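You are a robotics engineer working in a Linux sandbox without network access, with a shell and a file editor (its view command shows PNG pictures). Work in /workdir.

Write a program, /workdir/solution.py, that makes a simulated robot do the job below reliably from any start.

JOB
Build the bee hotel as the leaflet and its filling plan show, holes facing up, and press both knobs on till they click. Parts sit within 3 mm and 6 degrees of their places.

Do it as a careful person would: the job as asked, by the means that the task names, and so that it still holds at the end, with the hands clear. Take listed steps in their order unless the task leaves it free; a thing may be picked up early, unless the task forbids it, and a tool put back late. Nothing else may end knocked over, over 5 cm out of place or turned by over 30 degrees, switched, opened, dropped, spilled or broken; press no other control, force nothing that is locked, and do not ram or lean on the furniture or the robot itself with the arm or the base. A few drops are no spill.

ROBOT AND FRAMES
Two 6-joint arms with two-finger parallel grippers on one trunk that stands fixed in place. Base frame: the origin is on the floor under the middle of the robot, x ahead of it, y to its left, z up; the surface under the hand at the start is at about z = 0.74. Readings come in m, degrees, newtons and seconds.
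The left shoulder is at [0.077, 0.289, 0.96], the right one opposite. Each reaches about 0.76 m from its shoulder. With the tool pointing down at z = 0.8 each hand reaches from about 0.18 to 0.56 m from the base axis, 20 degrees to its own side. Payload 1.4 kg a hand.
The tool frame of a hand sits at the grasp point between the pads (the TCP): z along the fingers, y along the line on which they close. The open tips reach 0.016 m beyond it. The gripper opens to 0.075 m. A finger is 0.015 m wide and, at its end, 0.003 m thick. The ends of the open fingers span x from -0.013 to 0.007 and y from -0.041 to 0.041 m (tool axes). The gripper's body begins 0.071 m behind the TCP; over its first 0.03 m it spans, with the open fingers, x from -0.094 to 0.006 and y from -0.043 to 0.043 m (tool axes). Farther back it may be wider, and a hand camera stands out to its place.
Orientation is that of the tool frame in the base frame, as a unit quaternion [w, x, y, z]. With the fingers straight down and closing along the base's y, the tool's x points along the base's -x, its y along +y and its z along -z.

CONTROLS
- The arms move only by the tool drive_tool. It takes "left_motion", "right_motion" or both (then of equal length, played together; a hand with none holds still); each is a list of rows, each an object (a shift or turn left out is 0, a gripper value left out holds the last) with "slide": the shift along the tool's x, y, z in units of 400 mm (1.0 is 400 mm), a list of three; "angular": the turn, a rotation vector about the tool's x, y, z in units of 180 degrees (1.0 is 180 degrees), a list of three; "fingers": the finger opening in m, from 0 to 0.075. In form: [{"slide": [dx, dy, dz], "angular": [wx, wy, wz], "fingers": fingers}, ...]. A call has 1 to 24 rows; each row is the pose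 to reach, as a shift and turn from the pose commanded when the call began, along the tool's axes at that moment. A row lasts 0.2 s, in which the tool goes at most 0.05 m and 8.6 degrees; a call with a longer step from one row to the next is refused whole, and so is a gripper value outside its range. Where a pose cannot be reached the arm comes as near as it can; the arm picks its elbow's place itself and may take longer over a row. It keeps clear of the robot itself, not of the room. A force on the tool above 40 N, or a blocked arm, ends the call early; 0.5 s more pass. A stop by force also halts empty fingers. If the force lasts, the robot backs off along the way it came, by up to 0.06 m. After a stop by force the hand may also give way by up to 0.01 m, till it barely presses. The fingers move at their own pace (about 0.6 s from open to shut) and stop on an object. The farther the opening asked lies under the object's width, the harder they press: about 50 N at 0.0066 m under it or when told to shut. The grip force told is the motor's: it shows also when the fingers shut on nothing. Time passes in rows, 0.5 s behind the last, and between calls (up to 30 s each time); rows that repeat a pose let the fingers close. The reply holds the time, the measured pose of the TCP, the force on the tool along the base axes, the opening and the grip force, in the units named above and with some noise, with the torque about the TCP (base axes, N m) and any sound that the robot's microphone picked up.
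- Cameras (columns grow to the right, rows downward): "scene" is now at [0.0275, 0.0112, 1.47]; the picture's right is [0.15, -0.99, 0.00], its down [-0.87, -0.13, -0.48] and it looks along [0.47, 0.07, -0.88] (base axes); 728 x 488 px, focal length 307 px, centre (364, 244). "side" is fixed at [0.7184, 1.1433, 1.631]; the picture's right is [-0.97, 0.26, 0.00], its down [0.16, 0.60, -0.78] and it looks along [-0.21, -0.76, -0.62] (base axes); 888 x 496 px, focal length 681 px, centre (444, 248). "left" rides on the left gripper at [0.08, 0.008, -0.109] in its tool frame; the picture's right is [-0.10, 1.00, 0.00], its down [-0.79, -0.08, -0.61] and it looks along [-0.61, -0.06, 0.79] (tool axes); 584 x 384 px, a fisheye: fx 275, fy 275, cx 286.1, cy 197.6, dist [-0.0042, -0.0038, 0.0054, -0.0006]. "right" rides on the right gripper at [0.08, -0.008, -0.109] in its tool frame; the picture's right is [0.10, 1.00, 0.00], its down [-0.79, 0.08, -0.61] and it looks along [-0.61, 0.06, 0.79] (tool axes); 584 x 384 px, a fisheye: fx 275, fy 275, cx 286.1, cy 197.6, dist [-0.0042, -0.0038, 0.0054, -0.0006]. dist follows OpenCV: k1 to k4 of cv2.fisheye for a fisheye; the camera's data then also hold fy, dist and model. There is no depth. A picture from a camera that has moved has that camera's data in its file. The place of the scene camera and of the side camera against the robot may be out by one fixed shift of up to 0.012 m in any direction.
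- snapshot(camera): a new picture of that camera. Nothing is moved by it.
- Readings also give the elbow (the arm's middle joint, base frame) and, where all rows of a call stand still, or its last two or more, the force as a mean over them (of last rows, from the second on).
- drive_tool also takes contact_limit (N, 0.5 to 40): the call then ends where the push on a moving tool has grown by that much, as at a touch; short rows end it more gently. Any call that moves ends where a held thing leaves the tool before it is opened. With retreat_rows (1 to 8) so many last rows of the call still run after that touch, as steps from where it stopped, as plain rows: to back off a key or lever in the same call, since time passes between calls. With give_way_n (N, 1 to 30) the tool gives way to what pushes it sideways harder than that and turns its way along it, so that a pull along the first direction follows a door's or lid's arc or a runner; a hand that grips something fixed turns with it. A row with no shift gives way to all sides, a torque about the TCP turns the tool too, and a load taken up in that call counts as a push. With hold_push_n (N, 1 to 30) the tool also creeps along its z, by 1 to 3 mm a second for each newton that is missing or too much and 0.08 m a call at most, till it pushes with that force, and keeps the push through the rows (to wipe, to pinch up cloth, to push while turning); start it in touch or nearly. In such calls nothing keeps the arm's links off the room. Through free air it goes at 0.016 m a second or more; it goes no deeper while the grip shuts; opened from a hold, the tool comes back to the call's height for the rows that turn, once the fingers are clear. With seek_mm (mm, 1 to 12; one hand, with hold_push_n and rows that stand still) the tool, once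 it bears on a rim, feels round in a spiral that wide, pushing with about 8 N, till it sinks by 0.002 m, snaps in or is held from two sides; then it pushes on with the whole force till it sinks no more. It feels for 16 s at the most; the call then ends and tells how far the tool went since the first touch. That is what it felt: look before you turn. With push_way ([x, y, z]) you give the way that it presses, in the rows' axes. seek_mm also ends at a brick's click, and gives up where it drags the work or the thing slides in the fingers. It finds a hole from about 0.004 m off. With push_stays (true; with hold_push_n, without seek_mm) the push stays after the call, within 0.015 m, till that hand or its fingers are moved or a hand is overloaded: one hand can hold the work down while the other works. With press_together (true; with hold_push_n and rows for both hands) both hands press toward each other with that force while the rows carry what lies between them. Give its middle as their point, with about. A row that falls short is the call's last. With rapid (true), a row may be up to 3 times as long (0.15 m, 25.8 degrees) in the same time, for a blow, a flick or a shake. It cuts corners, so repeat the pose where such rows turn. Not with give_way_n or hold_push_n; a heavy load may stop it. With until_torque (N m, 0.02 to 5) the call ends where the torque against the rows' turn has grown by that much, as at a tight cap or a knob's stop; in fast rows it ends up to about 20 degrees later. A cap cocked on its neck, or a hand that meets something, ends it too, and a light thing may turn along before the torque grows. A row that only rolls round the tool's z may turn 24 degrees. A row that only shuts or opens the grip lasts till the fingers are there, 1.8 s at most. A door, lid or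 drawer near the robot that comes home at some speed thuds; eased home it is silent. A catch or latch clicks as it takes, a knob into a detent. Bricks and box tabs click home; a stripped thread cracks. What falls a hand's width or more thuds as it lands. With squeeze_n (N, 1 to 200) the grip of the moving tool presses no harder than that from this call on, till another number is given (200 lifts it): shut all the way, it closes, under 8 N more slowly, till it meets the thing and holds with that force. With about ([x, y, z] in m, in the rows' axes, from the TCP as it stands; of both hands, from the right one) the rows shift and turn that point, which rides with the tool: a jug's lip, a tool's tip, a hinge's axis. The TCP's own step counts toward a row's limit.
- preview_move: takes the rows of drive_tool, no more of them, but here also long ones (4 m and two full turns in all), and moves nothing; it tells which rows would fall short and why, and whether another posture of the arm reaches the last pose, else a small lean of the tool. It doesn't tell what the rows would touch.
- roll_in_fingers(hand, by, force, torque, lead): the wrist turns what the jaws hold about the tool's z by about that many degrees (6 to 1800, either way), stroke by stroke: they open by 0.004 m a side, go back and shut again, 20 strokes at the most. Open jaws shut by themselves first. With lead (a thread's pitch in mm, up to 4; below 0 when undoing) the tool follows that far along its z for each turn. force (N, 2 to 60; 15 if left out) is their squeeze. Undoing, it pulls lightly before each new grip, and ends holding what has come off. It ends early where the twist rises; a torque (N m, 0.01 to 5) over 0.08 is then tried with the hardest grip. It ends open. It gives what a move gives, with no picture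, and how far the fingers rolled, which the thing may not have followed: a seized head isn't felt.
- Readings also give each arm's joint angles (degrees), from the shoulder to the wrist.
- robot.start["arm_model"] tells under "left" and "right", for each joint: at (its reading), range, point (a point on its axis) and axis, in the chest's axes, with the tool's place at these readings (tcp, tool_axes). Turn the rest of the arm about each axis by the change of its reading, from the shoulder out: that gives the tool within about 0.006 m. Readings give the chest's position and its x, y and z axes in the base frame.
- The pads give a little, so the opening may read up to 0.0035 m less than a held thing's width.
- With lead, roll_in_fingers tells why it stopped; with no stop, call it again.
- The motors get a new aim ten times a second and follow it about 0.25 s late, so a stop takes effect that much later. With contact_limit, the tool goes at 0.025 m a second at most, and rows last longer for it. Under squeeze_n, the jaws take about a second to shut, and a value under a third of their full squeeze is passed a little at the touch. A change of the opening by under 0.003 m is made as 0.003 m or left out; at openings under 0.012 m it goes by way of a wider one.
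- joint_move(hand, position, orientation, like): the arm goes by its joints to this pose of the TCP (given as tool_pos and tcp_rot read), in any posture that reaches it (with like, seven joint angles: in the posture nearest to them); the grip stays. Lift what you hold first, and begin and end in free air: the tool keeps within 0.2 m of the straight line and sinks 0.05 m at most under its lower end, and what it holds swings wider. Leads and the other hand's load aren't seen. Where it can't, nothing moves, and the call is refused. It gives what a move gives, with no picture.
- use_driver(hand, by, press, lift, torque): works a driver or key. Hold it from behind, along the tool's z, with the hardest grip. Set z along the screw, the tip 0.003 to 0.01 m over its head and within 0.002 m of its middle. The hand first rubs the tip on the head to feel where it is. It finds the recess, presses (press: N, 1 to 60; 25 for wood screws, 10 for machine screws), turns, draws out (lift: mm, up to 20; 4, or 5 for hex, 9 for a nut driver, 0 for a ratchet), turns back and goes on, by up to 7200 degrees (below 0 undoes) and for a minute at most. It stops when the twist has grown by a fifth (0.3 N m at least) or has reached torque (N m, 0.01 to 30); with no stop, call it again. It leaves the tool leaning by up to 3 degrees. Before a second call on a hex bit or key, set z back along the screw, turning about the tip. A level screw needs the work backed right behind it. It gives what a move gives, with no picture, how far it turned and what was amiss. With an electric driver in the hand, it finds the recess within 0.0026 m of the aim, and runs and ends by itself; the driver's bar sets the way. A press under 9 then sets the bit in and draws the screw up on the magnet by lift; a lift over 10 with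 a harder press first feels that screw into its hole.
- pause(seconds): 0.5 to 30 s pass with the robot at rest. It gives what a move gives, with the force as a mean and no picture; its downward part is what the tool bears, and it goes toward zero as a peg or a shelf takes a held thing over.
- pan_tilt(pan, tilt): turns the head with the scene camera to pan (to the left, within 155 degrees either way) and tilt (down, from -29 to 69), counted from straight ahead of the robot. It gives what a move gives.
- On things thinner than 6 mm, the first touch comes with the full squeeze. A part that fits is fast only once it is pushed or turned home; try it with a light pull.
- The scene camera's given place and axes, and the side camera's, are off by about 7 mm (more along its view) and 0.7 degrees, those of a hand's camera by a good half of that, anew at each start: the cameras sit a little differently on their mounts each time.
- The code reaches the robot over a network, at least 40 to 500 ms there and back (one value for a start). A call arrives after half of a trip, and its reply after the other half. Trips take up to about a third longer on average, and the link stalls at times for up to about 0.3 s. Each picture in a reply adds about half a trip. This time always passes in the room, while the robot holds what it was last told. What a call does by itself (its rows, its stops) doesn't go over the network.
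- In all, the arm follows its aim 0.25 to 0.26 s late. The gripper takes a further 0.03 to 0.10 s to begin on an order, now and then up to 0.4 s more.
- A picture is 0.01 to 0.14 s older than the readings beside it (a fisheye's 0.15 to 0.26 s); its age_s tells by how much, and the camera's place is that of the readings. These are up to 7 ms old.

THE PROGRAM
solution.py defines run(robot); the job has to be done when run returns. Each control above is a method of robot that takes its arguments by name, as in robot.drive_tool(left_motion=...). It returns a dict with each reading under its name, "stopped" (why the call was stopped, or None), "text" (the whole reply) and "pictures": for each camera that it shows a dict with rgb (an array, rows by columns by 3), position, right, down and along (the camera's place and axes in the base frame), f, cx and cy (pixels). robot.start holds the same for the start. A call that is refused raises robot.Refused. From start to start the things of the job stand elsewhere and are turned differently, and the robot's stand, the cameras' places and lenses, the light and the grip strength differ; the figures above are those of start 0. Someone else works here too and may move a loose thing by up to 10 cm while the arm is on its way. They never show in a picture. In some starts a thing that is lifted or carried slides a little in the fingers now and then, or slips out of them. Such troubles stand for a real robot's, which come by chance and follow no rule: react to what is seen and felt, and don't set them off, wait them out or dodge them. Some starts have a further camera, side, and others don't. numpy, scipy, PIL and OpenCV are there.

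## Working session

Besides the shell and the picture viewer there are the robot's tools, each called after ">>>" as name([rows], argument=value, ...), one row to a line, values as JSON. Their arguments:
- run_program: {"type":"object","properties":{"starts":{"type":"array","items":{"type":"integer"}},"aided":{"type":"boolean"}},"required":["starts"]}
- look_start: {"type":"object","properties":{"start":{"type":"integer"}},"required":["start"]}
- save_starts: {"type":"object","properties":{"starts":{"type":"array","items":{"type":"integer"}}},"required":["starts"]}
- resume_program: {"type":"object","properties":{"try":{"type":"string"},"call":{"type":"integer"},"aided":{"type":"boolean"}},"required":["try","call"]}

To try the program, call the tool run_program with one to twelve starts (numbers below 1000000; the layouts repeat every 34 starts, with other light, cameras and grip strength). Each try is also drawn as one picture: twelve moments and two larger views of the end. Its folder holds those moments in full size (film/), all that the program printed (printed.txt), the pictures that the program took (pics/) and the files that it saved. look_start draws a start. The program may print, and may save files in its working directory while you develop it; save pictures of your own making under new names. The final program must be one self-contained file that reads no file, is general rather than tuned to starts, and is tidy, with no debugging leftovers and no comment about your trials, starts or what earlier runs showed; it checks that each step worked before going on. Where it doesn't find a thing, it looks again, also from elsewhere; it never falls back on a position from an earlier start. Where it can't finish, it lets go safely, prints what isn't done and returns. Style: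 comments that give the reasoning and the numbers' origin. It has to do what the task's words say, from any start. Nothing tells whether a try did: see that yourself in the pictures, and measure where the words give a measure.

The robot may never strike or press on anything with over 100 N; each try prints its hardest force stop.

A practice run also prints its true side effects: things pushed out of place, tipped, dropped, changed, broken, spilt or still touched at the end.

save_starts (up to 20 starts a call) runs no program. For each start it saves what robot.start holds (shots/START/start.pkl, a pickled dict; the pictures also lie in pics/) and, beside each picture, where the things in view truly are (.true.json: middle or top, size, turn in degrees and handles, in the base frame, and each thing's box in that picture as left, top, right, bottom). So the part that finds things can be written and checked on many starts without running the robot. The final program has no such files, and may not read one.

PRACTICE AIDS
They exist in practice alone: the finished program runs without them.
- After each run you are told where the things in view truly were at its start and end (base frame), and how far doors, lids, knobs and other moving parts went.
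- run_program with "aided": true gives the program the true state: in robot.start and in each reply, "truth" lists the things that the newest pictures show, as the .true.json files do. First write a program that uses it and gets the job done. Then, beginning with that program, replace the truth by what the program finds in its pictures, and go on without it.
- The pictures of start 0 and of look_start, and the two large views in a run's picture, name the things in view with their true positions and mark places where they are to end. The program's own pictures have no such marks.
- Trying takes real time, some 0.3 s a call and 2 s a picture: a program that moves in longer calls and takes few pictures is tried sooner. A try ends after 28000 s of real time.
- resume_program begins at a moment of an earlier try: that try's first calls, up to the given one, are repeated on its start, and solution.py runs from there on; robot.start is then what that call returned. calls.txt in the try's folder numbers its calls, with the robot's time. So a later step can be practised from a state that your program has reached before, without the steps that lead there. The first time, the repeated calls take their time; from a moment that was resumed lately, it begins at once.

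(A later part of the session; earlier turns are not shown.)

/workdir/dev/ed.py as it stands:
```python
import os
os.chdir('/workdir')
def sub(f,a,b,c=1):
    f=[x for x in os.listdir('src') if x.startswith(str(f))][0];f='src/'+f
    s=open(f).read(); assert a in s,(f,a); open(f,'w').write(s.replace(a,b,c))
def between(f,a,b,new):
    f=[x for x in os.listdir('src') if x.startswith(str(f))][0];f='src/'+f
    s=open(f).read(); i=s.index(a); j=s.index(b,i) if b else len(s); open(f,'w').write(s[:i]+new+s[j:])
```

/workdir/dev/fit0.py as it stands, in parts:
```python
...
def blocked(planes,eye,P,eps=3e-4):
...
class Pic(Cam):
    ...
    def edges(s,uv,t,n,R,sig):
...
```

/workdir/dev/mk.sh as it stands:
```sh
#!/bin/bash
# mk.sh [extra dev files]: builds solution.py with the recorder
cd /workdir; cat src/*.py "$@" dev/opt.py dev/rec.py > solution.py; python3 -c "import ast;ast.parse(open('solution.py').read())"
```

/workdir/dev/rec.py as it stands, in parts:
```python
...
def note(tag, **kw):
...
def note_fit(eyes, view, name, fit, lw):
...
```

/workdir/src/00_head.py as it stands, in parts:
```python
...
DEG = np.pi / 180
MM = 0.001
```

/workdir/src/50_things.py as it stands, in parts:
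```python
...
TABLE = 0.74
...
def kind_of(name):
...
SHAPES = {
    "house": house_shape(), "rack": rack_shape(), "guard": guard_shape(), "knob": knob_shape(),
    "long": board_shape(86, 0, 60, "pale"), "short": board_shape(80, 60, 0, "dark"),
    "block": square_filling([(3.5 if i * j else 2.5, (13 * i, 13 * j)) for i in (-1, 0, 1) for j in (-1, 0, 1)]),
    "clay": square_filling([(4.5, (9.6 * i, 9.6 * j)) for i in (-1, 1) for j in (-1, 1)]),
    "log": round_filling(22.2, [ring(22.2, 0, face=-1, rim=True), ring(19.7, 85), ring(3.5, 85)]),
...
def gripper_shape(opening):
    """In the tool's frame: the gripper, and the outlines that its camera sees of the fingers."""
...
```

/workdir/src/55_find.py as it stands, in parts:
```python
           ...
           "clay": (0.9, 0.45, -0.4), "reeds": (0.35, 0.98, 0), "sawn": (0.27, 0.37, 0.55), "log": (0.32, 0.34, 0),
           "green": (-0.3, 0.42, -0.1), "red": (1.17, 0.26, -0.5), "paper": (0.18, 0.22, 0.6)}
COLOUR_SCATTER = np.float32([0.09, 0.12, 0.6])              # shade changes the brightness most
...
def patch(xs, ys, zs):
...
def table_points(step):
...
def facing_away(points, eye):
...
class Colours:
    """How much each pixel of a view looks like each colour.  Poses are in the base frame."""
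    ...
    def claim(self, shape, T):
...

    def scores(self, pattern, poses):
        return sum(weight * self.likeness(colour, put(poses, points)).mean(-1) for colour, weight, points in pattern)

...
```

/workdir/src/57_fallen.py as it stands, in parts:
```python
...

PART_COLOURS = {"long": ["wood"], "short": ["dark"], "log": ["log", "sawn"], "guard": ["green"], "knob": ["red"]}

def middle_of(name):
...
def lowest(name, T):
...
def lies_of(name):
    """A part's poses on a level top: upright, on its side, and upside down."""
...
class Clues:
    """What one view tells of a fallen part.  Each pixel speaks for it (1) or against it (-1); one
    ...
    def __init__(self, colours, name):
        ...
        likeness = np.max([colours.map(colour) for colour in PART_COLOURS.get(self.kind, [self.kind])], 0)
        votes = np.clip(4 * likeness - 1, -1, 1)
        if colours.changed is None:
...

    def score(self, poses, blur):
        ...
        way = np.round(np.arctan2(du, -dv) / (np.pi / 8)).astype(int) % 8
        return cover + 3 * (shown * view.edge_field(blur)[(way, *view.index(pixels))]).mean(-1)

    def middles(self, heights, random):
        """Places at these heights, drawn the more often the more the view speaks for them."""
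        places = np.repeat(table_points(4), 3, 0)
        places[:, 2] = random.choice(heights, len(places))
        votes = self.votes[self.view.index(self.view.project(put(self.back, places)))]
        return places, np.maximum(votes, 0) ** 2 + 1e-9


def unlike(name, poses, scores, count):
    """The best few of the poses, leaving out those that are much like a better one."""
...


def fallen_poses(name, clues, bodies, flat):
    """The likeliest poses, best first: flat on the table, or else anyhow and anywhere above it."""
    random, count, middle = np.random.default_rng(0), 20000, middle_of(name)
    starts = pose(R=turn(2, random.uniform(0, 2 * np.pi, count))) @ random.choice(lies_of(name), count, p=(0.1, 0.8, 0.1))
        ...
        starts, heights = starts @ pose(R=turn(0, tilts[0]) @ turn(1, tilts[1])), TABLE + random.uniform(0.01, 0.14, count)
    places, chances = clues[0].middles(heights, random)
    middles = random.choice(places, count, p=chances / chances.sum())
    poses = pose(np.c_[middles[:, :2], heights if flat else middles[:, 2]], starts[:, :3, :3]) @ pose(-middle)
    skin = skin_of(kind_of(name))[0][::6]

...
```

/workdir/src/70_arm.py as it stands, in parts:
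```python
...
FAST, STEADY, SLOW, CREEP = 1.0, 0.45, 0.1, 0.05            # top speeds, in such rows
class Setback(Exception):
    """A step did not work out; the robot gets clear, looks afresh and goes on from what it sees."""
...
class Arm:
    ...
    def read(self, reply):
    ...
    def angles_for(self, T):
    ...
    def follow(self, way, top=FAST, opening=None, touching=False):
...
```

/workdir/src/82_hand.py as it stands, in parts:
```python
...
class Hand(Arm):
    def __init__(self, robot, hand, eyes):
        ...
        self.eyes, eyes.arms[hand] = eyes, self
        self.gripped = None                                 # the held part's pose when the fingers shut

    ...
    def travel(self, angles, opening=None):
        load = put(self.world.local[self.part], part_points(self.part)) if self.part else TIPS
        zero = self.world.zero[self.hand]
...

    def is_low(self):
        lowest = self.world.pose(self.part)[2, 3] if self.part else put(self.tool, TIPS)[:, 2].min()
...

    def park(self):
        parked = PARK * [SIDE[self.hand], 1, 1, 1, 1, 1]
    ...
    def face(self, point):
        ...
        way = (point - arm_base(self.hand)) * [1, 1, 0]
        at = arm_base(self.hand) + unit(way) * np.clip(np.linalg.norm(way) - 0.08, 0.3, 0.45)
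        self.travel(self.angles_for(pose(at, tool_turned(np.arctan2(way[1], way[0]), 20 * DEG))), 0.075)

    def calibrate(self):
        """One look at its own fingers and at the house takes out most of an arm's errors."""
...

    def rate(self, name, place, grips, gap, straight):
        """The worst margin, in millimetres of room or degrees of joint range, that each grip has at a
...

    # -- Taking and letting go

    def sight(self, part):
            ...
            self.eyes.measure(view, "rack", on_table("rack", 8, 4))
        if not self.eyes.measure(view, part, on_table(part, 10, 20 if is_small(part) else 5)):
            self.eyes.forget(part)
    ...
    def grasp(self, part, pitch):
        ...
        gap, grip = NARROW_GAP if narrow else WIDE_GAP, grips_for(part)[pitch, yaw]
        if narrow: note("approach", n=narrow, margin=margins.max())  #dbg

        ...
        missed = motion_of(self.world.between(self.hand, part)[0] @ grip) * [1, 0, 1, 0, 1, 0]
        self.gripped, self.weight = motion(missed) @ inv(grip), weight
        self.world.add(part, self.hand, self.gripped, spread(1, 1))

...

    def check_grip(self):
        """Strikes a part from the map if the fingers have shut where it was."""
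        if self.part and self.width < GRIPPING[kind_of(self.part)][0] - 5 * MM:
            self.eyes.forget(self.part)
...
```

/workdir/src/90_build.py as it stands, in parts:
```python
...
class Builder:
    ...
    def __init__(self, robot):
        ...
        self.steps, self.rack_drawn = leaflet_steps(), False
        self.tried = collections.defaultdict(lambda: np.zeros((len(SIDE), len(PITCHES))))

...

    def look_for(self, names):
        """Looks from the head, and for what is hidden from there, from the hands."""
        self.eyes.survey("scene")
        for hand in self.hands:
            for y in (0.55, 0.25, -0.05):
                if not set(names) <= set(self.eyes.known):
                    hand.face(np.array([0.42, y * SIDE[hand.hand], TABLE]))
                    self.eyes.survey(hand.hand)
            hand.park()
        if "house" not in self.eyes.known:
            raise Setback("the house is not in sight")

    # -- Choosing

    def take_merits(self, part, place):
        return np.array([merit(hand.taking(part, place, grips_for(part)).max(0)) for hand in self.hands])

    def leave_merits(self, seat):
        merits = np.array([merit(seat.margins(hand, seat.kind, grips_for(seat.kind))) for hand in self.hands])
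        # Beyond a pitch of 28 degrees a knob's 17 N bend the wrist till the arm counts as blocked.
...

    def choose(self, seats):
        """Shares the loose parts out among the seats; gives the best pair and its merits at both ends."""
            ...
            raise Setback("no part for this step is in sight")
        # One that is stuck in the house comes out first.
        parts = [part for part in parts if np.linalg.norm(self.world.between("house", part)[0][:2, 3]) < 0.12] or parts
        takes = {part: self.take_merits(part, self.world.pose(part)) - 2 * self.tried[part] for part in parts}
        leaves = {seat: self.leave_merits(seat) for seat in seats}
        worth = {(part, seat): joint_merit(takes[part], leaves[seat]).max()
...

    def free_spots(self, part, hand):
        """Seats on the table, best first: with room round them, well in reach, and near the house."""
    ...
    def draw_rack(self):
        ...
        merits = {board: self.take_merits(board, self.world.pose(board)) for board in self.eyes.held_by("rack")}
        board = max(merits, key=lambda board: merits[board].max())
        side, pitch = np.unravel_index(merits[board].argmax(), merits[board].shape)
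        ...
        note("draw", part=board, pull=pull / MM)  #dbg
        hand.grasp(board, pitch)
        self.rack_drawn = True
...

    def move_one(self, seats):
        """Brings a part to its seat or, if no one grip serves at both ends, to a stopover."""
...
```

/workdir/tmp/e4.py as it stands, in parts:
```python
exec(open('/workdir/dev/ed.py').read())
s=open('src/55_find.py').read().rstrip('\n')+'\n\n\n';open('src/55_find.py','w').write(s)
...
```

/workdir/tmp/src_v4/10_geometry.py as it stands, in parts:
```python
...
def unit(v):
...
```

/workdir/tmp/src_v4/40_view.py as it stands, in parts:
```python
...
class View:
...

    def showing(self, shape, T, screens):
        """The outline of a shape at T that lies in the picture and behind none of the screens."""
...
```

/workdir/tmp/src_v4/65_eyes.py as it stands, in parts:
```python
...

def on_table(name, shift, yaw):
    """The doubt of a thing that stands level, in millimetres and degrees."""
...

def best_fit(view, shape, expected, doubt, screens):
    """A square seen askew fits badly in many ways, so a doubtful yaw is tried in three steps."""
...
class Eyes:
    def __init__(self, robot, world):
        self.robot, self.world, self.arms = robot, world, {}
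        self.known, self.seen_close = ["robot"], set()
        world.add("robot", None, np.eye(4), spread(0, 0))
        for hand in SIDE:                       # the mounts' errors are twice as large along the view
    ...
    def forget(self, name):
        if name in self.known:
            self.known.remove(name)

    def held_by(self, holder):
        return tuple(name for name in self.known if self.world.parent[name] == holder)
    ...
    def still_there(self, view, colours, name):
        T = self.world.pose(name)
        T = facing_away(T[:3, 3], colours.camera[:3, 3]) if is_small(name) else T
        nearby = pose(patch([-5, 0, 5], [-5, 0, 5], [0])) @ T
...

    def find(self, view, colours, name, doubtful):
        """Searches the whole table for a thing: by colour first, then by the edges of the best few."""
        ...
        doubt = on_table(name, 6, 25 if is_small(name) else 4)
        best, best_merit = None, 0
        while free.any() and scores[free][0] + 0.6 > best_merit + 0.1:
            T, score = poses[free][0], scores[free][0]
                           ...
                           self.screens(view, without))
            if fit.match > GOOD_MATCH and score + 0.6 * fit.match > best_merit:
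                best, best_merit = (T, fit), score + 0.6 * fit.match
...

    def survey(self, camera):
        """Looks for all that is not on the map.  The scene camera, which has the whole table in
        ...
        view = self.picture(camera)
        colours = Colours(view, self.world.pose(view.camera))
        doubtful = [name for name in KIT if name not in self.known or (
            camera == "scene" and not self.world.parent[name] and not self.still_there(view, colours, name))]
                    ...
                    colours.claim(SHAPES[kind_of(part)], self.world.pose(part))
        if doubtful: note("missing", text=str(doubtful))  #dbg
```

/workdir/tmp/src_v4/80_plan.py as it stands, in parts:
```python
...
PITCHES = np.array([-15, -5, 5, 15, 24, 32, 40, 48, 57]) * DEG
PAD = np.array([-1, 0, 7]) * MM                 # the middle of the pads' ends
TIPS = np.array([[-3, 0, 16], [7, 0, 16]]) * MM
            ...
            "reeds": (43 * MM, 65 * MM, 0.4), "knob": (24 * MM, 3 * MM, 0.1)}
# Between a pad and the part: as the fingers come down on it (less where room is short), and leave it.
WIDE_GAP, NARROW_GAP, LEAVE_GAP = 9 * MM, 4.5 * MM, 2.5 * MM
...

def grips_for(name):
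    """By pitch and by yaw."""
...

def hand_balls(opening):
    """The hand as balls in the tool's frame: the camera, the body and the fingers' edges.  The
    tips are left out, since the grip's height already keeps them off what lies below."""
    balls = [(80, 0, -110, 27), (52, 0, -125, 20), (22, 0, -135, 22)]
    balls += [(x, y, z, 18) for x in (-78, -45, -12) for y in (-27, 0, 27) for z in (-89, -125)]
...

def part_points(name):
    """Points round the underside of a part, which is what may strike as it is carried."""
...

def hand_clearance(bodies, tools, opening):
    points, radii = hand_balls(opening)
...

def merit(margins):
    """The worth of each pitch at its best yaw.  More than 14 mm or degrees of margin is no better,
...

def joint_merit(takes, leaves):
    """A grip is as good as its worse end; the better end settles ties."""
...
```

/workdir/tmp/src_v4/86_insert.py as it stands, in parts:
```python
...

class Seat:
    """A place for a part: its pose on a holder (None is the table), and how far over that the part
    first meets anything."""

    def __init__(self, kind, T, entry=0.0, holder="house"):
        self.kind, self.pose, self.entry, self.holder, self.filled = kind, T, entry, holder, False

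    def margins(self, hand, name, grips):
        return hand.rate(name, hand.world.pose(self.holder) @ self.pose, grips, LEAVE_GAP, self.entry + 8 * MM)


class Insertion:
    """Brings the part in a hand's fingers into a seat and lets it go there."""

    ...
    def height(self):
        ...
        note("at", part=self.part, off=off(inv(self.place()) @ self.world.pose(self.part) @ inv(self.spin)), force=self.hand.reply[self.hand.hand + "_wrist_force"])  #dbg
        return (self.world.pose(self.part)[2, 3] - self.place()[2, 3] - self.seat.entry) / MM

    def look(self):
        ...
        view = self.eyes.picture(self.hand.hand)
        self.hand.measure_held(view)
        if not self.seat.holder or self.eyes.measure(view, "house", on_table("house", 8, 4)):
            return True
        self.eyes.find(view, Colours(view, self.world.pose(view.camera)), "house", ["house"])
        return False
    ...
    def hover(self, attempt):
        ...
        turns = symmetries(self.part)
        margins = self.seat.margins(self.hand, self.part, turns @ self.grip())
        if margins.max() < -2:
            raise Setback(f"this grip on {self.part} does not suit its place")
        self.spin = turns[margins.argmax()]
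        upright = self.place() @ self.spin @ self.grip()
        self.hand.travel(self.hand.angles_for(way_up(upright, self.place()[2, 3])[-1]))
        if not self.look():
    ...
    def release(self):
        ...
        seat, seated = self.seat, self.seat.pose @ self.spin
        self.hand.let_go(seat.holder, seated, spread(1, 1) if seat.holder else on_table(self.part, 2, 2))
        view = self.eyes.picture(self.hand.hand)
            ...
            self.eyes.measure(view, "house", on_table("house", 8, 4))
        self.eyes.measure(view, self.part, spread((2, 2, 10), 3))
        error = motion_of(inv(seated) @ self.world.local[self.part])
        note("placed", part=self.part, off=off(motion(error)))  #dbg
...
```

```bash
cd /workdir && cat > tmp/e5.py <<'E'
exec(open('/workdir/dev/ed.py').read())
# ---- colours
sub(55,'''"red": (1.17, 0.26, -0.5), "paper": (0.18, 0.22, 0.6)}''','''"red": (1.17, 0.26, -0.5), "paper": (0.18, 0.22, 0.6),
           "pale face": (0.39, 0.58, 0.55), "dark face": (0.64, 0.79, -0.45), "bark": (0.36, 0.34, -0.3)}''')
sub(57,'''PART_COLOURS = {"long": ["wood"], "short": ["dark"], "log": ["log", "sawn"], "guard": ["green"], "knob": ["red"]}''',
'''PART_COLOURS = {"long": ["pale face"], "short": ["dark face"], "log": ["bark", "sawn"], "guard": ["green"],
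                "knob": ["red"]}''')
between(57,'        votes = np.clip(4','\n    def score','''        votes = np.clip(4 * likeness ** (2 if self.kind in ("long", "short") else 1) - 1, -1, 1)   # woods are much alike
        if colours.changed is None:
            votes, self.new = np.where(colours.claimed, np.clip(votes, -0.25, 0.1), votes), 1
        else:
            votes = np.where(colours.changed, votes, np.where(colours.claimed, -0.25, np.minimum(votes, 0)))
            self.new = cv2.dilate(colours.changed.astype(np.float32), np.ones((3, 3)))
        self.votes = cv2.GaussianBlur(votes.astype(np.float32), (0, 0), 1)

    def votes_at(self, points):
        return self.votes[self.view.index(self.view.project(put(self.back, points)))]
''')
between(57,'        return cover + 3 *','def unlike','''        return cover + 3 * (shown * (view.edge_field(blur) * self.new)[(way, *view.index(pixels))]).mean(-1)


''')
between(57,'    places, chances = clues','    poses = pose(np.c_','''    places = np.repeat(table_points(4), 3, 0)
    places[:, 2] = random.choice(heights, len(places))
    chances = np.maximum(np.mean([clue.votes_at(places) for clue in clues], 0), 0) ** 2 + 1e-9
    middles = random.choice(places, count, p=chances / chances.sum())
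''')
sub(57,'def fallen_poses(name, clues, bodies, flat):','def fallen_poses(name, clues, bodies, flat, random):')
sub(57,'    random, count, middle = np.random.default_rng(0), 20000, middle_of(name)','    count, middle = 20000, middle_of(name)')

# ---- eyes
between(65,'def on_table(','def best_fit','''def is_upright(T):
    return T[2, 2] > np.cos(8 * DEG)


def on_table(name, shift, yaw, T=np.eye(4)):
    """The doubt, in millimetres and degrees, of a thing at T that can only slide on a level top."""
    back = adjoint(pose(R=T[:3, :3].T))
    spins_unseen = SYMMETRY.get(kind_of(name)) == 24 and abs(T[2, 2]) > 0.9
    return back @ spread((shift, shift, 0.4), (0.2, 0.2, 0.2 if spins_unseen else yaw)) @ back.T


''')
sub(65,'''        self.known, self.seen_close = ["robot"], set()
''','''        self.known, self.seen_close, self.once_lost = ["robot"], set(), set()
        self.before = None                      # the scene camera's first view since a part was set down
        self.random = np.random.default_rng(0)
''')
sub(65,'''            self.known.remove(name)
''','''            self.known.remove(name)
            self.once_lost.add(name)
''')
between(65,'''        T = facing_away(T[:3, 3], colours''','    def find(self','''        if is_upright(T):
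            T = facing_away(T[:3, 3], colours.camera[:3, 3]) if is_small(name) else T
            if colours.scores(self.pattern(name), pose(patch([-5, 0, 5], [-5, 0, 5], [0])) @ T).max() < 0.4:
                return False
        return self.fit(view, name, spread(2, 1)).match > 0.5

''')
sub(65,'''        best, best_merit = None, 0
        while free.any()''','''        least = 0.75 if name in self.once_lost else GOOD_MATCH     # a lying part can pass for 0.6 of an upright one
        best, best_merit = None, 0
        while free.any()''')
sub(65,'if fit.match > GOOD_MATCH and score','if fit.match > least and score')
sub(65,'''    def survey(self, camera):''','''    def places_to_search(self, name, scene):
        """Where the scene camera has a part fallen, and where it was last known."""
        poses, _ = fallen_poses(name, [Clues(scene, name)], self.bodies(), False, self.random)
        return put(poses[0], middle_of(name)), self.world.pose(name)[:3, 3]

    def find_fallen(self, name, scene, close):
        """Takes the colours of the scene camera's view and of a hand's."""
        clues, screens = [Clues(scene, name), Clues(close, name)], self.screens(close.view, ())
        found = []
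        for flat in (True, False):
            for T, score in zip(*fallen_poses(name, clues, self.bodies(), flat, self.random)):
                doubt = on_table(name, 4, 6, T) if flat else spread(4, 5)
                expected, camera_doubt = self.world.expect_at(close.view.camera, T)
                fit = Fit(close.view, SHAPES[kind_of(name)], expected, doubt + camera_doubt, screens)
                if fit.match > GOOD_MATCH and score > 0.2:  # six freedoms fit better than three by about 0.15
                    found.append((score + fit.match + 0.25 * flat, T, doubt, fit))
        if found:
            merit, T, doubt, fit = max(found, key=lambda entry: entry[0])
            note_fit(self, close.view, name, fit, 0); note("fallen", part=name, merit=merit * 100, flat=doubt[2, 2] != 16e-6, at=put(T, middle_of(name)) / MM, z=T[:3, 2])  #dbg
            self.world.add(name, None, T, doubt)
            self.take_in(close.view, name, fit)
            self.measure(scene.view, name)
            self.known.append(name)
            self.check_ends(close.view, name)

    def check_ends(self, view, name):
        """A filling's outline is the same either way up, and a knob's nearly, but only one end has
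        holes.  False if the map had the ends mixed up, which is then put right."""
        T, middle, knob = self.world.between(view.camera, name)[0], middle_of(name), kind_of(name) == "knob"
        facing = unit(inv(T)[:3, 3] - middle)[2]
        if not is_small(name) or abs(facing) < 0.4:
            return True
        disc = np.vstack([around(24) * radius for radius in (0.1, 0.4, 0.6, 0.8, 1)]) * (7 if knob else 16) * MM
        points = view.unscreened(T, disc + 2 * middle * (facing > 0), self.screens(view, (name,)))
        if len(points) < 0.7 * len(disc):
            return True
        dark, bright = np.percentile(view.image[view.index(view.project(put(T, points)))].sum(1), (6, 75))
        note("ends", part=name, facing=facing * 100, ratio=dark / bright * 100)  #dbg
        if (dark < 0.65 * bright) == ((facing > 0) != knob):
            return True
        T = self.world.pose(name) @ pose(2 * middle, turn(0, np.pi))
        self.world.add(name, None, T, on_table(name, 2, 2, T) + spread(1, 1))
        return False

    def survey(self, camera):''')
sub(65,'''        colours = Colours(view, self.world.pose(view.camera))
        doubtful =''','''        colours = Colours(view, self.world.pose(view.camera), self.before if camera == "scene" else None)
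        if camera == "scene":
            self.before = self.before or view
        else:
            colours.claim(gripper_shape(0.075)[0], self.world.pose(camera))
        doubtful =''')
sub(65,'''        if doubtful: note("missing", text=str(doubtful))  #dbg
''','''        if doubtful: note("missing", text=str(doubtful))  #dbg
        return colours
''')
between(40,'    def showing(self','\n\nFEWEST','''    def shows(self, T, points, screens):
        """Which points of a thing at T lie in the picture and behind none of the screens."""
        shows = self.usable[self.index(self.project(put(T, points)))]
        for screen, place, margin in screens:
            back = inv(place)
            shows[shows] = ~hidden(screen.planes, back[:3, 3], put(back @ T, points[shows]), margin)
        return shows

    def showing(self, shape, T, screens):
        points, directions = shape.outline(inv(T)[:3, 3])
        shows = self.shows(T, points, screens)
        return points[shows], directions[shows]
''')
sub(65,'''        points = view.unscreened(T, disc + 2 * middle * (facing > 0), self.screens(view, (name,)))
''','''        points = disc + 2 * middle * (facing > 0)
        points = points[view.shows(T, points, self.screens(view, (name,)))]
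''')

# ---- plan
sub(80,'''PAD = np.array''','''TURNING_PITCHES = np.array([-48, -40, -32, -22, 0, 22, 32, 40, 48]) * DEG      # over a part that lies on its side
PAD = np.array''')
sub(80,'''# Between a pad and''','''# For turning a part over: how far up it the pads go when they come from its top or from its bottom.
# A board that lies flat is taken by the tab between its notches.
TURNING = {"long": (47, 47), "short": (13, 13), "knob": (15, 8), **dict.fromkeys(("block", "clay", "log", "reeds"), (67, 18))}
TAB = 43.6 * MM
# Between a pad and''')
between(80,'def grips_for(','def hand_balls','''class Grips:
    """The tool's poses in a part's frame, by pitch and by yaw, and how well each pitch suits."""

    def __init__(self, kind, tools, width, liking):
        self.poses, self.width, self.liking = symmetries(kind) @ tools[:, None], width, liking


def tips_at(height, R):
    """Tool poses with the pads over the origin and the lower edge of the tips at this height."""
    return pose(np.c_[-(R @ PAD)[:, :2], height - (R @ TIPS.T)[:, 2].min(-1)], R)


@functools.lru_cache(None)
def upright_grips(kind):
    width, height, _ = GRIPPING[kind]
    return Grips(kind, tips_at(height, tool_turned(0, PITCHES)), width, -0.03 * abs(PITCHES / DEG - 15))


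@functools.lru_cache(None)
def turning_grips(kind):
    """The fingers come down aslant on a lying part, so that they are as much aslant once it stands."""
    lie, pitches = lies_of(kind)[1], np.tile(TURNING_PITCHES, 2)
    R = tool_turned(np.repeat([90, -90], len(TURNING_PITCHES)) * DEG, pitches)
    from_top = np.round(-R[:, :, 2] @ lie[:3, 2], 3)
    pads = put(lie, np.interp(np.sign(from_top), (-1, 1), TURNING[kind][::-1])[:, None] * MM * UP)
    tools = pose(pads * [1, 1, 0]) @ tips_at(max(pads[0, 2] - 11 * MM, 3 * MM), R)
    return Grips(kind, inv(lie) @ tools, TAB if SYMMETRY[kind] == 2 else GRIPPING[kind][0],
                 -0.05 * abs(abs(pitches) / DEG - 40))


''')
sub(80,'''    """The hand as balls in the tool's frame: the camera, the body and the fingers' edges.  The
    tips are left out, since the grip's height already keeps them off what lies below."""
    balls = [(80, 0, -110, 27), (52, 0, -125, 20), (22, 0, -135, 22)]''','''    """The hand as balls in the tool's frame: the camera, the wrist, the body and the fingers' edges."""
    balls = [(80, 0, -110, 27), (52, 0, -125, 20), (22, 0, -135, 22), (-44, 0, -160, 36)]''')
between(80,'def part_points(','def hand_clearance','''def fingertips(opening):
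    """The ends of the fingers, which are meant to come within 3 mm of things."""
    return np.array([(x, s * (opening / 2 / MM + out), z) for s in (1, -1)
                     for x, out, z in ((-3, 2.3, 16), (7, 2.3, 16), (-14, 4.6, 3), (7, 4.6, 3), (-21, 6, -5))]) * MM


@functools.lru_cache(None)
def part_points(kind):
    """Points round the underside and the top of a part: what may strike as it is carried."""
    corners = SHAPES[kind].corners
    rim = corners[ConvexHull(corners[:, :2]).vertices] * [1, 1, 0]
    rim = np.vstack([np.linspace(a, b, 1 + int(np.linalg.norm(b - a) / (35 * MM)), endpoint=False)
                     for a, b in zip(rim, np.roll(rim, 1, 0))])
    return np.vstack([rim, rim + 2 * middle_of(kind)])


''')
between(80,'def merit(margins)','def joint_merit','')

# ---- hand
sub(82,'part_points(self.part)','part_points(kind_of(self.part))')
sub(82,'''        self.gripped = None                                 # the held part's pose when the fingers shut''','''        self.gripped, self.gripped_width = None, 0.0        # the held part's pose and width when the fingers shut''')
between(82,'    def is_low(self','    def park(','''    def bottom(self):
        return lowest(self.part, self.world.pose(self.part)) if self.part else put(self.tool, TIPS)[:, 2].min()

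    def rise(self):
        self.follow(self.angles_for((way_up(self.tool, self.bottom()) if self.part else way_out(self.tool))[1:]), STEADY)

''')
between(82,'''        at = arm_base(self.hand) + unit(way)''','    def calibrate','''        at = arm_base(self.hand) + unit(way) * np.clip(np.linalg.norm(way) - 0.08, 0.23, 0.45)
        pitch = np.interp(np.linalg.norm(way), (0.2, 0.36, 0.54, 0.7), (-8, 20, 20, 40)) * DEG
        self.travel(self.angles_for(pose(at, tool_turned(np.arctan2(way[1], way[0]), pitch))), 0.075)

''')
between(82,'    def rate(self','    # -- Taking and','''    def rate(self, name, place, grips, width, gap, straight):
        """The worst margin, in millimetres of room or degrees of joint range, that each grip has at a
        place: on the empty hand's way, and on the loaded one's, which must begin with a straight rise."""
        tools, bodies, kind = place @ grips, self.eyes.bodies([name]), kind_of(name)
        margins = np.minimum(self.joint_room(tools), self.joint_room(shifted(tools, UP * straight)))
        tips = clearance([*bodies, (SHAPES[kind], place)], put(tools, fingertips(width + 2 * gap)))
        margins = np.minimum(margins, 5 * tips / MM)
        some = margins > 0
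        if some.any():
            empty = forward(self.hand, nearest_angles(self.hand, way_out(tools[some])))
            loaded = forward(self.hand, nearest_angles(self.hand, way_up(tools[some], lowest(name, place))))
            room = np.minimum(self.free_room(empty, width + 2 * gap, bodies), self.free_room(loaded, width, bodies))
            parts = loaded @ inv(grips[some])[:, None]
            risen = parts[..., 2, 3] > place[2, 3] + straight + 10 * MM
            room = np.where(risen, np.minimum(room, clearance(bodies, put(parts, part_points(kind))) / MM + 4), room)
            margins[some] = np.minimum(margins[some], room.min(-1))
        return margins

    def taking(self, name, place, grips, width):
        """Margins with the wide gap and, if need be, with the narrow one, which is then a margin itself."""
        margins = [self.rate(name, place, grips, width, WIDE_GAP, 25 * MM)]
        if margins[0].max() < NARROW_GAP / MM:
            margins.append(np.minimum(self.rate(name, place, grips, width, NARROW_GAP, 25 * MM), NARROW_GAP / MM))
        return np.array(margins)

''')
between(82,'''        if not self.eyes.measure(view, part, on_table(part, 10''','''        if narrow: note''','''        if not self.eyes.measure(view, part, on_table(part, 10, 20 if is_small(part) else 5, self.world.pose(part))):
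            self.eyes.forget(part)
            raise Setback(f"{part} is not where it was")
        if part in self.eyes.once_lost and not self.eyes.check_ends(view, part):
            raise Setback(f"{part} has its holes at the other end")
        self.eyes.measure_around(view)

    def grasp(self, part, grips, pitch):
        margins = self.taking(part, self.world.pose(part), grips.poses[pitch], grips.width)
        narrow, yaw = np.unravel_index(margins.argmax(), margins.shape)
        gap, grip, width = NARROW_GAP if narrow else WIDE_GAP, grips.poses[pitch, yaw], grips.width
''')
sub(82,'''        self.gripped, self.weight = motion(missed) @ inv(grip), weight
''','''        self.gripped, self.gripped_width, self.weight = motion(missed) @ inv(grip), width, GRIPPING[kind_of(part)][2]
''')
sub(82,'''    def check_grip(self):''','''    def has_slid(self):
        """Whether the part hangs by under half of its grip, and would swivel at a touch."""
        return (inv(self.gripped) @ self.world.local[self.part])[2, 3] < -11 * MM

    def check_grip(self):''')
sub(82,'self.width < GRIPPING[kind_of(self.part)][0] - 5 * MM','self.width < self.gripped_width - 5 * MM')

# ---- insert
between(86,'class Seat:','class Insertion','''class Seat:
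    """A place for a part: a level frame on a holder (None is the table), how far over that the part
    first meets anything, and how it is to lie there."""

    def __init__(self, kind, T, entry=0.0, holder="house", lie=np.eye(4)):
        self.kind, self.pose, self.entry, self.holder, self.lie, self.filled = kind, T, entry, holder, lie, False

    def margins(self, hand, name, grips, width):
        place = hand.world.pose(self.holder) @ self.pose @ self.lie
        return hand.rate(name, place, grips, width, LEAVE_GAP, self.entry + 8 * MM)


''')
sub(86,'''        return (self.world.pose(self.part)[2, 3] - self.place()[2, 3] - self.seat.entry) / MM''','''        return ((self.world.pose(self.part) @ inv(self.spin))[2, 3] - self.place()[2, 3] - self.seat.entry) / MM''')
sub(86,'''        self.hand.measure_held(view)
''','''        self.hand.measure_held(view)
        if self.seat.holder and self.hand.has_slid():
            raise Setback(f"{self.part} has slid in the fingers")
''')
sub(86,'turns @ self.grip())','turns @ self.grip(), self.hand.gripped_width)')
sub(86,'''        self.spin = turns[margins.argmax()]
        upright = self.place() @ self.spin @ self.grip()
        self.hand.travel(self.hand.angles_for(way_up(upright, self.place()[2, 3])[-1]))''','''        self.spin = self.seat.lie @ turns[margins.argmax()]
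        seated = self.place() @ self.spin @ self.grip()
        self.hand.travel(self.hand.angles_for(way_up(seated, self.place()[2, 3])[-1]))''')
sub(86,'if margins.max() < -2:','if margins.max() < -2 and self.seat.holder:')
sub(86,'on_table(self.part, 2, 2))','on_table(self.part, 2, 2, seated))')
sub(86,'''        self.eyes.measure(view, self.part, spread((2, 2, 10), 3))
''','''        if self.eyes.measure(view, self.part, spread((2, 2, 10), 3)):
            self.eyes.before = None
''')

# ---- build
sub(90,'''        self.tried = collections.defaultdict(lambda: np.zeros((len(SIDE), len(PITCHES))))''','''        self.tried = collections.defaultdict(int)           # how often each grip was chosen for each part''')
between(90,'    def look_for(self','''        if "house" not in''','''    def look_for(self, names):
        """Looks from the head, and for what has fallen or is hidden from there, from the hands."""
        scene = self.eyes.survey("scene")

        def missing():
            return [name for name in names if name not in self.eyes.known]

        looks = [(self.hands[int(point[1] < 0)], point) for name in missing() if name in self.eyes.once_lost
                 for point in self.eyes.places_to_search(name, scene)]
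        looks += [(hand, np.array([0.42, y * SIDE[hand.hand], TABLE])) for hand in self.hands for y in (0.55, 0.25, -0.05)]
        for hand, points in itertools.groupby(looks, key=lambda look: look[0]):
            for _, point in points:
                if missing():
                    hand.face(point)
                    close = self.eyes.survey(hand.hand)
                    for name in self.eyes.once_lost.intersection(missing()):
                        self.eyes.find_fallen(name, scene, close)
            hand.park()
''')
between(90,'    def take_merits(self','    def choose(self','''    def merits(self, grips, margins):
        """The worth of each pitch at its best yaw.  More than 14 mm or degrees of margin is no better."""
        return np.array([np.minimum(margins(hand), 14).max(-1) + grips.liking for hand in self.hands])

    def take_merits(self, part, grips, place=None):
        """Where the part is now, a grip that was tried before counts for less."""
        if place is None:
            return self.take_merits(part, grips, self.world.pose(part)) - 2 * self.tried[part, grips]
        return self.merits(grips, lambda hand: hand.taking(part, place, grips.poses, grips.width).max(0))

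    def leave_merits(self, seat):
        grips = upright_grips(seat.kind)
        merits = self.merits(grips, lambda hand: seat.margins(hand, seat.kind, grips.poses, grips.width))
        # Beyond a pitch of 28 degrees a knob's 17 N bend the wrist till the arm counts as blocked.
        return merits - (seat.kind == "knob") * np.maximum(PITCHES / DEG - 28, 0)

''')
between(90,'''        # One that is stuck in the house''','''        leaves = {seat''','''        # One that is stuck in the house comes out first, and then one that has fallen.
        parts = ([part for part in parts if np.linalg.norm(self.world.between("house", part)[0][:2, 3]) < 0.12]
                 or [part for part in parts if not is_upright(self.world.pose(part))] or parts)
        takes = {part: self.take_merits(part, upright_grips(kind_of(part))) for part in parts}
''')
between(90,'    def free_spots(self','''        board = max(merits''','''    def free_spots(self, part, hand, lie):
        """Seats on the table, best first: with room round them, well in reach, and near the house."""
        kind, base = kind_of(part), arm_base(hand.hand)
        yaws = np.arange(4 // min(SYMMETRY[kind], 4) if is_upright(lie) else 4) * 90 * DEG
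        spots = facing_away(patch(np.arange(270, 560, 35), np.arange(-560, 561, 35), [TABLE / MM]), base)
        spots = (spots[:, None] @ pose(R=turn(2, yaws))).reshape(-1, 4, 4)
        footprint = np.vstack([put(lie, part_points(kind)), [0, 0, 0]]) * [1, 1, 0]
        room = np.min([clearance(self.eyes.bodies([part, "robot"]), put(spots, footprint + UP * z * MM)) for z in (3, 31)], 0)
        detour = (abs(np.linalg.norm((spots[:, :3, 3] - base)[:, :2], axis=1) - 0.42)
                  + 0.3 * np.linalg.norm(spots[:, :3, 3] - self.world.pose("house")[:3, 3], axis=1))
        best = np.argsort(detour + 20 * (30 * MM - room))[:30 * len(yaws)]
        return [Seat(kind, T, holder=None, lie=lie) for T in spots[best]]

    def stopover(self, part, grips, lie, takes, *later):
        """A spot that suits the first grip, and a second one for a later place; and the merits there."""
        best = (np.inf, None, None)
        for spot in self.free_spots(part, self.hands[takes.max(1).argmax()], lie):
            there = self.take_merits(part, grips, spot.pose @ lie)
            loss = max(min(merits.max(), 10) - np.minimum(merits, there).max() for merits in (takes, *later))
            if loss < best[0]:
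                best = loss, spot, there
            if loss < 1:
                break
        return best[1:]

    # -- Doing

    def draw_rack(self):
        """A board may stand too near the robot's deck for the fingers.  The rack is then drawn out by
        another board, once and by 30 mm at most: things may end 50 mm from where they stood."""
        merits = {board: self.take_merits(board, upright_grips(kind_of(board))) for board in self.eyes.held_by("rack")}
''')
sub(90,'hand.grasp(board, pitch)','hand.grasp(board, upright_grips(kind_of(board)), pitch)')
between(90,'    def move_one(self','''            hand.park()
            hand.synchronise''','''    def carry(self, part, grips, seat, takes, leaves):
        merits = joint_merit(takes, leaves)
        side, pitch = np.unravel_index(merits.argmax(), merits.shape)
        note("choose", part=part, hand=side, pitch=(PITCHES if len(grips.poses) == 9 else np.tile(TURNING_PITCHES, 2))[pitch] / DEG, i=pitch, n=len(grips.poses), take=takes[side, pitch], leave=leaves[side, pitch], to=seat.holder or seat.pose[:2, 3] / MM, lie=seat.lie[2, 2])  #dbg
        self.tried[part, grips] += merits == merits.max()
        self.hands[side].grasp(part, grips, pitch)
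        self.hands[side].rise()
        Insertion(self.hands[side], seat).carry_out()

    def turn_over(self, part, grips, takes):
        """Stands a fallen part up on a free spot or, if no grip allows that, lays it there more handily."""
        upright, lying, _ = lies_of(part)
        spot, there = self.stopover(part, grips, upright, takes)
        if np.minimum(takes, there).max() < min(1, takes.max() - 2):
            spot, there = self.stopover(part, grips, lying, takes, there)
        self.carry(part, grips, spot, takes, there)

    def move_one(self, seats):
        """Brings a part to its seat or, if no one grip serves at both ends, to a stopover."""
        part, seat, takes, leaves = self.choose(seats)
        if takes.max() < ENOUGH_MERIT and self.world.parent[part] == "rack" and not self.rack_drawn:
            return self.draw_rack()
        if takes.max() < ENOUGH_MERIT and seat.kind in TURNING and not is_upright(self.world.pose(part)):
            turning = self.take_merits(part, turning_grips(seat.kind))
            if turning.max() > takes.max():
                return self.turn_over(part, turning_grips(seat.kind), turning)
        grips, direct = upright_grips(seat.kind), np.minimum(takes, leaves).max()
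        if direct < min(ENOUGH_MERIT, takes.max() - 2, leaves.max() - 2):
            spot, there = self.stopover(part, grips, np.eye(4), takes, leaves)
            if min(np.minimum(merits, there).max() for merits in (takes, leaves)) > direct + 1:
                seat, leaves = spot, there
        self.carry(part, grips, seat, takes, leaves)

    def clear_hands(self):
        """Lifts the hands, sets what a setback has left in one of them on a free spot, and parks."""
        for hand in self.hands:
            hand.check_grip()
            if hand.bottom() < SAFE_HEIGHT - 10 * MM:
                hand.rise()
            if hand.part:
                grips = symmetries(hand.part) @ inv(self.world.local[hand.part])
                spots = [spot for lie in lies_of(hand.part)[:2] for spot in self.free_spots(hand.part, hand, lie)]
                Insertion(hand, max(spots, key=lambda spot: min(
                    spot.margins(hand, hand.part, grips, hand.gripped_width).max(), 8))).carry_out()
''')
E
python3 tmp/e5.py && dev/mk.sh && cat > tmp/k3.py <<'E'
exec(open('/workdir/tmp/t.py').read().split("if __name__=='__main__':\n    print([x")[0])
np.set_printoptions(precision=0,linewidth=200)
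b=builder_at(19,93,4)
for n in list(b.eyes.known):
    if n not in('robot','house','leaflet','plan') : b.eyes.known.remove(n)
for kind in ('block','log','knob','long','short'):
    g=turning_grips(kind);L=lies_of(kind);T=np.eye(4)
    print(kind,'up  ',b.take_merits(kind,g,facing_away(np.array([.42,.33,.74]),arm_base('left')))[0])
    if kind in('long','short'): print(kind,'up90',b.take_merits(kind,g,facing_away(np.array([.42,.33,.74]),arm_base('left'))@pose(R=turn(2,np.pi/2)))[0])
    for r in (.42,.62):
      for yaw in (-90,0,90):
        t=time.time();print(kind,r,'%4d'%yaw,b.take_merits(kind,g,pose([r,.33,.74],turn(2,yaw*DEG))@L[1])[0])
    print(kind,'down',b.take_merits(kind,g,pose([.42,.33,.74])@L[2])[0],round(time.time()-t,2))
E
python3 tmp/k3.py
```

```text
block up   [-77. -74. -70. -66. -43.   1.  14.  14.  14.  14.  11.  -8.  -4. -67. -76. -80. -84. -88.]
block 0.42  -90 [-33. -28. -23.  -2.  12.  13.  14.  -7. -48. -59. -58. -58. -59. -62. -62. -62. -62. -63.]
block 0.42    0 [  7.  14.  14.  13.  12.  13.   9.   6.  -3. -13.   6.  14.  13.  12.   9.   3.  -3. -10.]
block 0.42   90 [-59. -58. -58. -59. -62. -62. -62. -62. -63. -33. -28. -23.  -2.  12.  13.  14.  -7. -48.]
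block 0.62  -90 [-33. -28. -23. -17. -14.  13.  14.  14.  14. -57. -58. -54. -57. -64. -63. -63. -63. -64.]
block 0.62    0 [-13. -12. -13. -13. -14. -13. -13. -12. -13. -13. -12. -13. -13. -14. -13. -13. -12. -13.]
block 0.62   90 [-57. -58. -54. -57. -64. -63. -63. -63. -64. -33. -28. -23. -17. -14.  13.  14.  14.  14.]
block down [ 14.  14.  -1.  -3. -67. -76. -80. -84. -88. -77. -74. -70. -66. -37.  -6.   7.  14.  14.] 0.02
log up   [-77. -74. -70. -66. -27.  13.  14.  14.  14.  14.  14.  14.   8. -32. -76. -80. -84. -88.]
log 0.42  -90 [-33. -28. -23.  -2.  12.  13.  14.   7. -20. -44. -50. -54. -52. -44. -38. -36. -35. -43.]
log 0.42    0 [  6.  13.  14.  13.  12.  13.   8.   6.  -3. -14.   6.  14.  13.  12.   9.   6.   2.  -4.]
log 0.42   90 [-44. -50. -54. -52. -44. -38. -36. -35. -43. -33. -28. -23.  -2.  12.  13.  14.   7. -20.]
log 0.62  -90 [-33. -28. -23. -17. -14.  13.  14.  14.  13. -43. -47. -52. -50. -52. -43. -40. -38. -43.]
log 0.62    0 [-13. -12. -13. -13.   7.   5.  -9. -12. -13. -13. -12.  -3. -13.   7.   8.   8.  -4. -13.]
log 0.62   90 [-43. -47. -52. -50. -52. -43. -40. -38. -43. -33. -28. -23. -17. -14.  13.  14.  14.  13.]
log down [ 14.  14.  14.   8. -35. -76. -80. -84. -88. -77. -74. -70. -66. -20.  13.  14.  14.  14.] 0.07
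knob up   [-76. -75. -77. -76. -45. -14.  -2.  -0.   9.  12.   1.  -8. -16. -35. -75. -79. -82. -86.]
knob 0.42  -90 [-32. -27. -14.   7.  12.  13.  14.   6. -14. -44. -49. -55. -53. -44. -38. -38. -37. -39.]
knob 0.42    0 [-1.  6.  8. 10. 12. 13. 13.  6.  3. -5.  6.  8. 10. 12. 12.  6.  1. -6.]
knob 0.42   90 [-44. -49. -55. -54. -44. -38. -38. -37. -40. -32. -27. -15.   7.  12.  13.  14.   7. -14.]
knob 0.62  -90 [-32. -27. -22. -16. -14.  13.  14.  13.   6. -44. -47. -42. -55. -52. -42. -39. -37. -42.]
knob 0.62    0 [-13. -12. -13.  -9. -10.  -9.  -8.  -8.  -8. -13. -12.  -8.  -9. -10.  -9.  -8.  -8. -13.]
knob 0.62   90 [-44. -47. -42. -55. -52. -42. -39. -37. -42. -32. -27. -22. -16. -14.  13.  14.  13.   6.]
knob down [ 12.   1.  -2.  -7. -38. -75. -79. -82. -86. -74. -78. -79. -79. -47.  -2.  -8.  -1.   8.] 0.07
long up   [-111. -106. -100.  -90.  -44.  -19.   10.    5.    4.    4.   -0.  -10.  -24.  -67.  -81.  -96. -105. -109.]
long up90 [-82. -78. -74. -69. -60. -48. -42. -37. -33.   4. -20. -65. -14. -70. -79. -84. -87. -92.]
long 0.42  -90 [-32. -27.  -4.   3.  12.  13.  10.  -6. -49. -59. -58. -59. -59. -61. -62. -62. -62. -63.]
long 0.42    0 [-19. -22.  -4.   3.  12.  13.   6.   5.  -4. -13.   4.   4.   4.  12.  13.  10.   5.  -3.]
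long 0.42   90 [-60. -59. -60. -60. -62. -62. -62. -62. -63. -32. -27. -22.   2.  12.  13.  10.   5. -17.]
long 0.62  -90 [-32. -27. -22. -16. -14.  13.  10.   5.   4. -54. -52. -46. -62. -64. -63. -63. -63. -64.]
long 0.62    0 [-19. -22. -13. -13. -14. -13. -13. -12. -13. -13. -12. -13. -13. -14. -13. -13. -12. -13.]
long 0.62   90 [-45. -38. -46. -62. -64. -63. -63. -63. -64. -32. -27. -22. -16. -14.   6.  10.   5.   4.]
long down [ -19.  -22.   -4.  -18.  -67.  -83.  -96. -101. -105. -101.  -96.  -91.  -82.  -42.   -6.  -20.   -2.    4.] 0.02
short up   [-105. -100.  -95.  -86.  -53.   -6.  -20.   -2.    4.  -19.  -22.  -10.  -24.  -67.  -89.  -99. -103. -107.]
short up90 [-78. -73. -69. -65. -56. -44. -38. -33. -29. -19. -22.  -4. -24. -69. -75. -79. -83. -87.]
short 0.42  -90 [-32. -27. -22.   2.  12.  13.  10.   5. -17. -60. -59. -60. -60. -62. -62. -62. -62. -63.]
short 0.42    0 [ -1.   4.   4.   4.  12.  13.  10.   5.   4. -19. -22.  -4.   3.  12.  10.   4.  -1.  -9.]
short 0.42   90 [-59. -58. -59. -59. -61. -62. -62. -62. -63. -32. -27.  -4.   3.  12.  13.  10.  -6. -49.]
short 0.62  -90 [-32. -27. -22. -16. -14.   6.  10.   5.   4. -45. -38. -46. -62. -64. -63. -63. -63. -64.]
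short 0.62    0 [-13. -12. -13. -13. -14. -13. -13. -12. -13. -19. -22. -13. -13. -14. -13. -13. -12. -13.]
short 0.62   90 [-54. -52. -46. -62. -64. -63. -63. -63. -64. -32. -27. -22. -16. -14.  13.  10.   5.   4.]
short down [   4.    4.   -3.  -18.  -67.  -77.  -89.  -97. -107. -107. -102.  -96.  -87.  -38.   -6.    7.    5.    4.] 0.02
```

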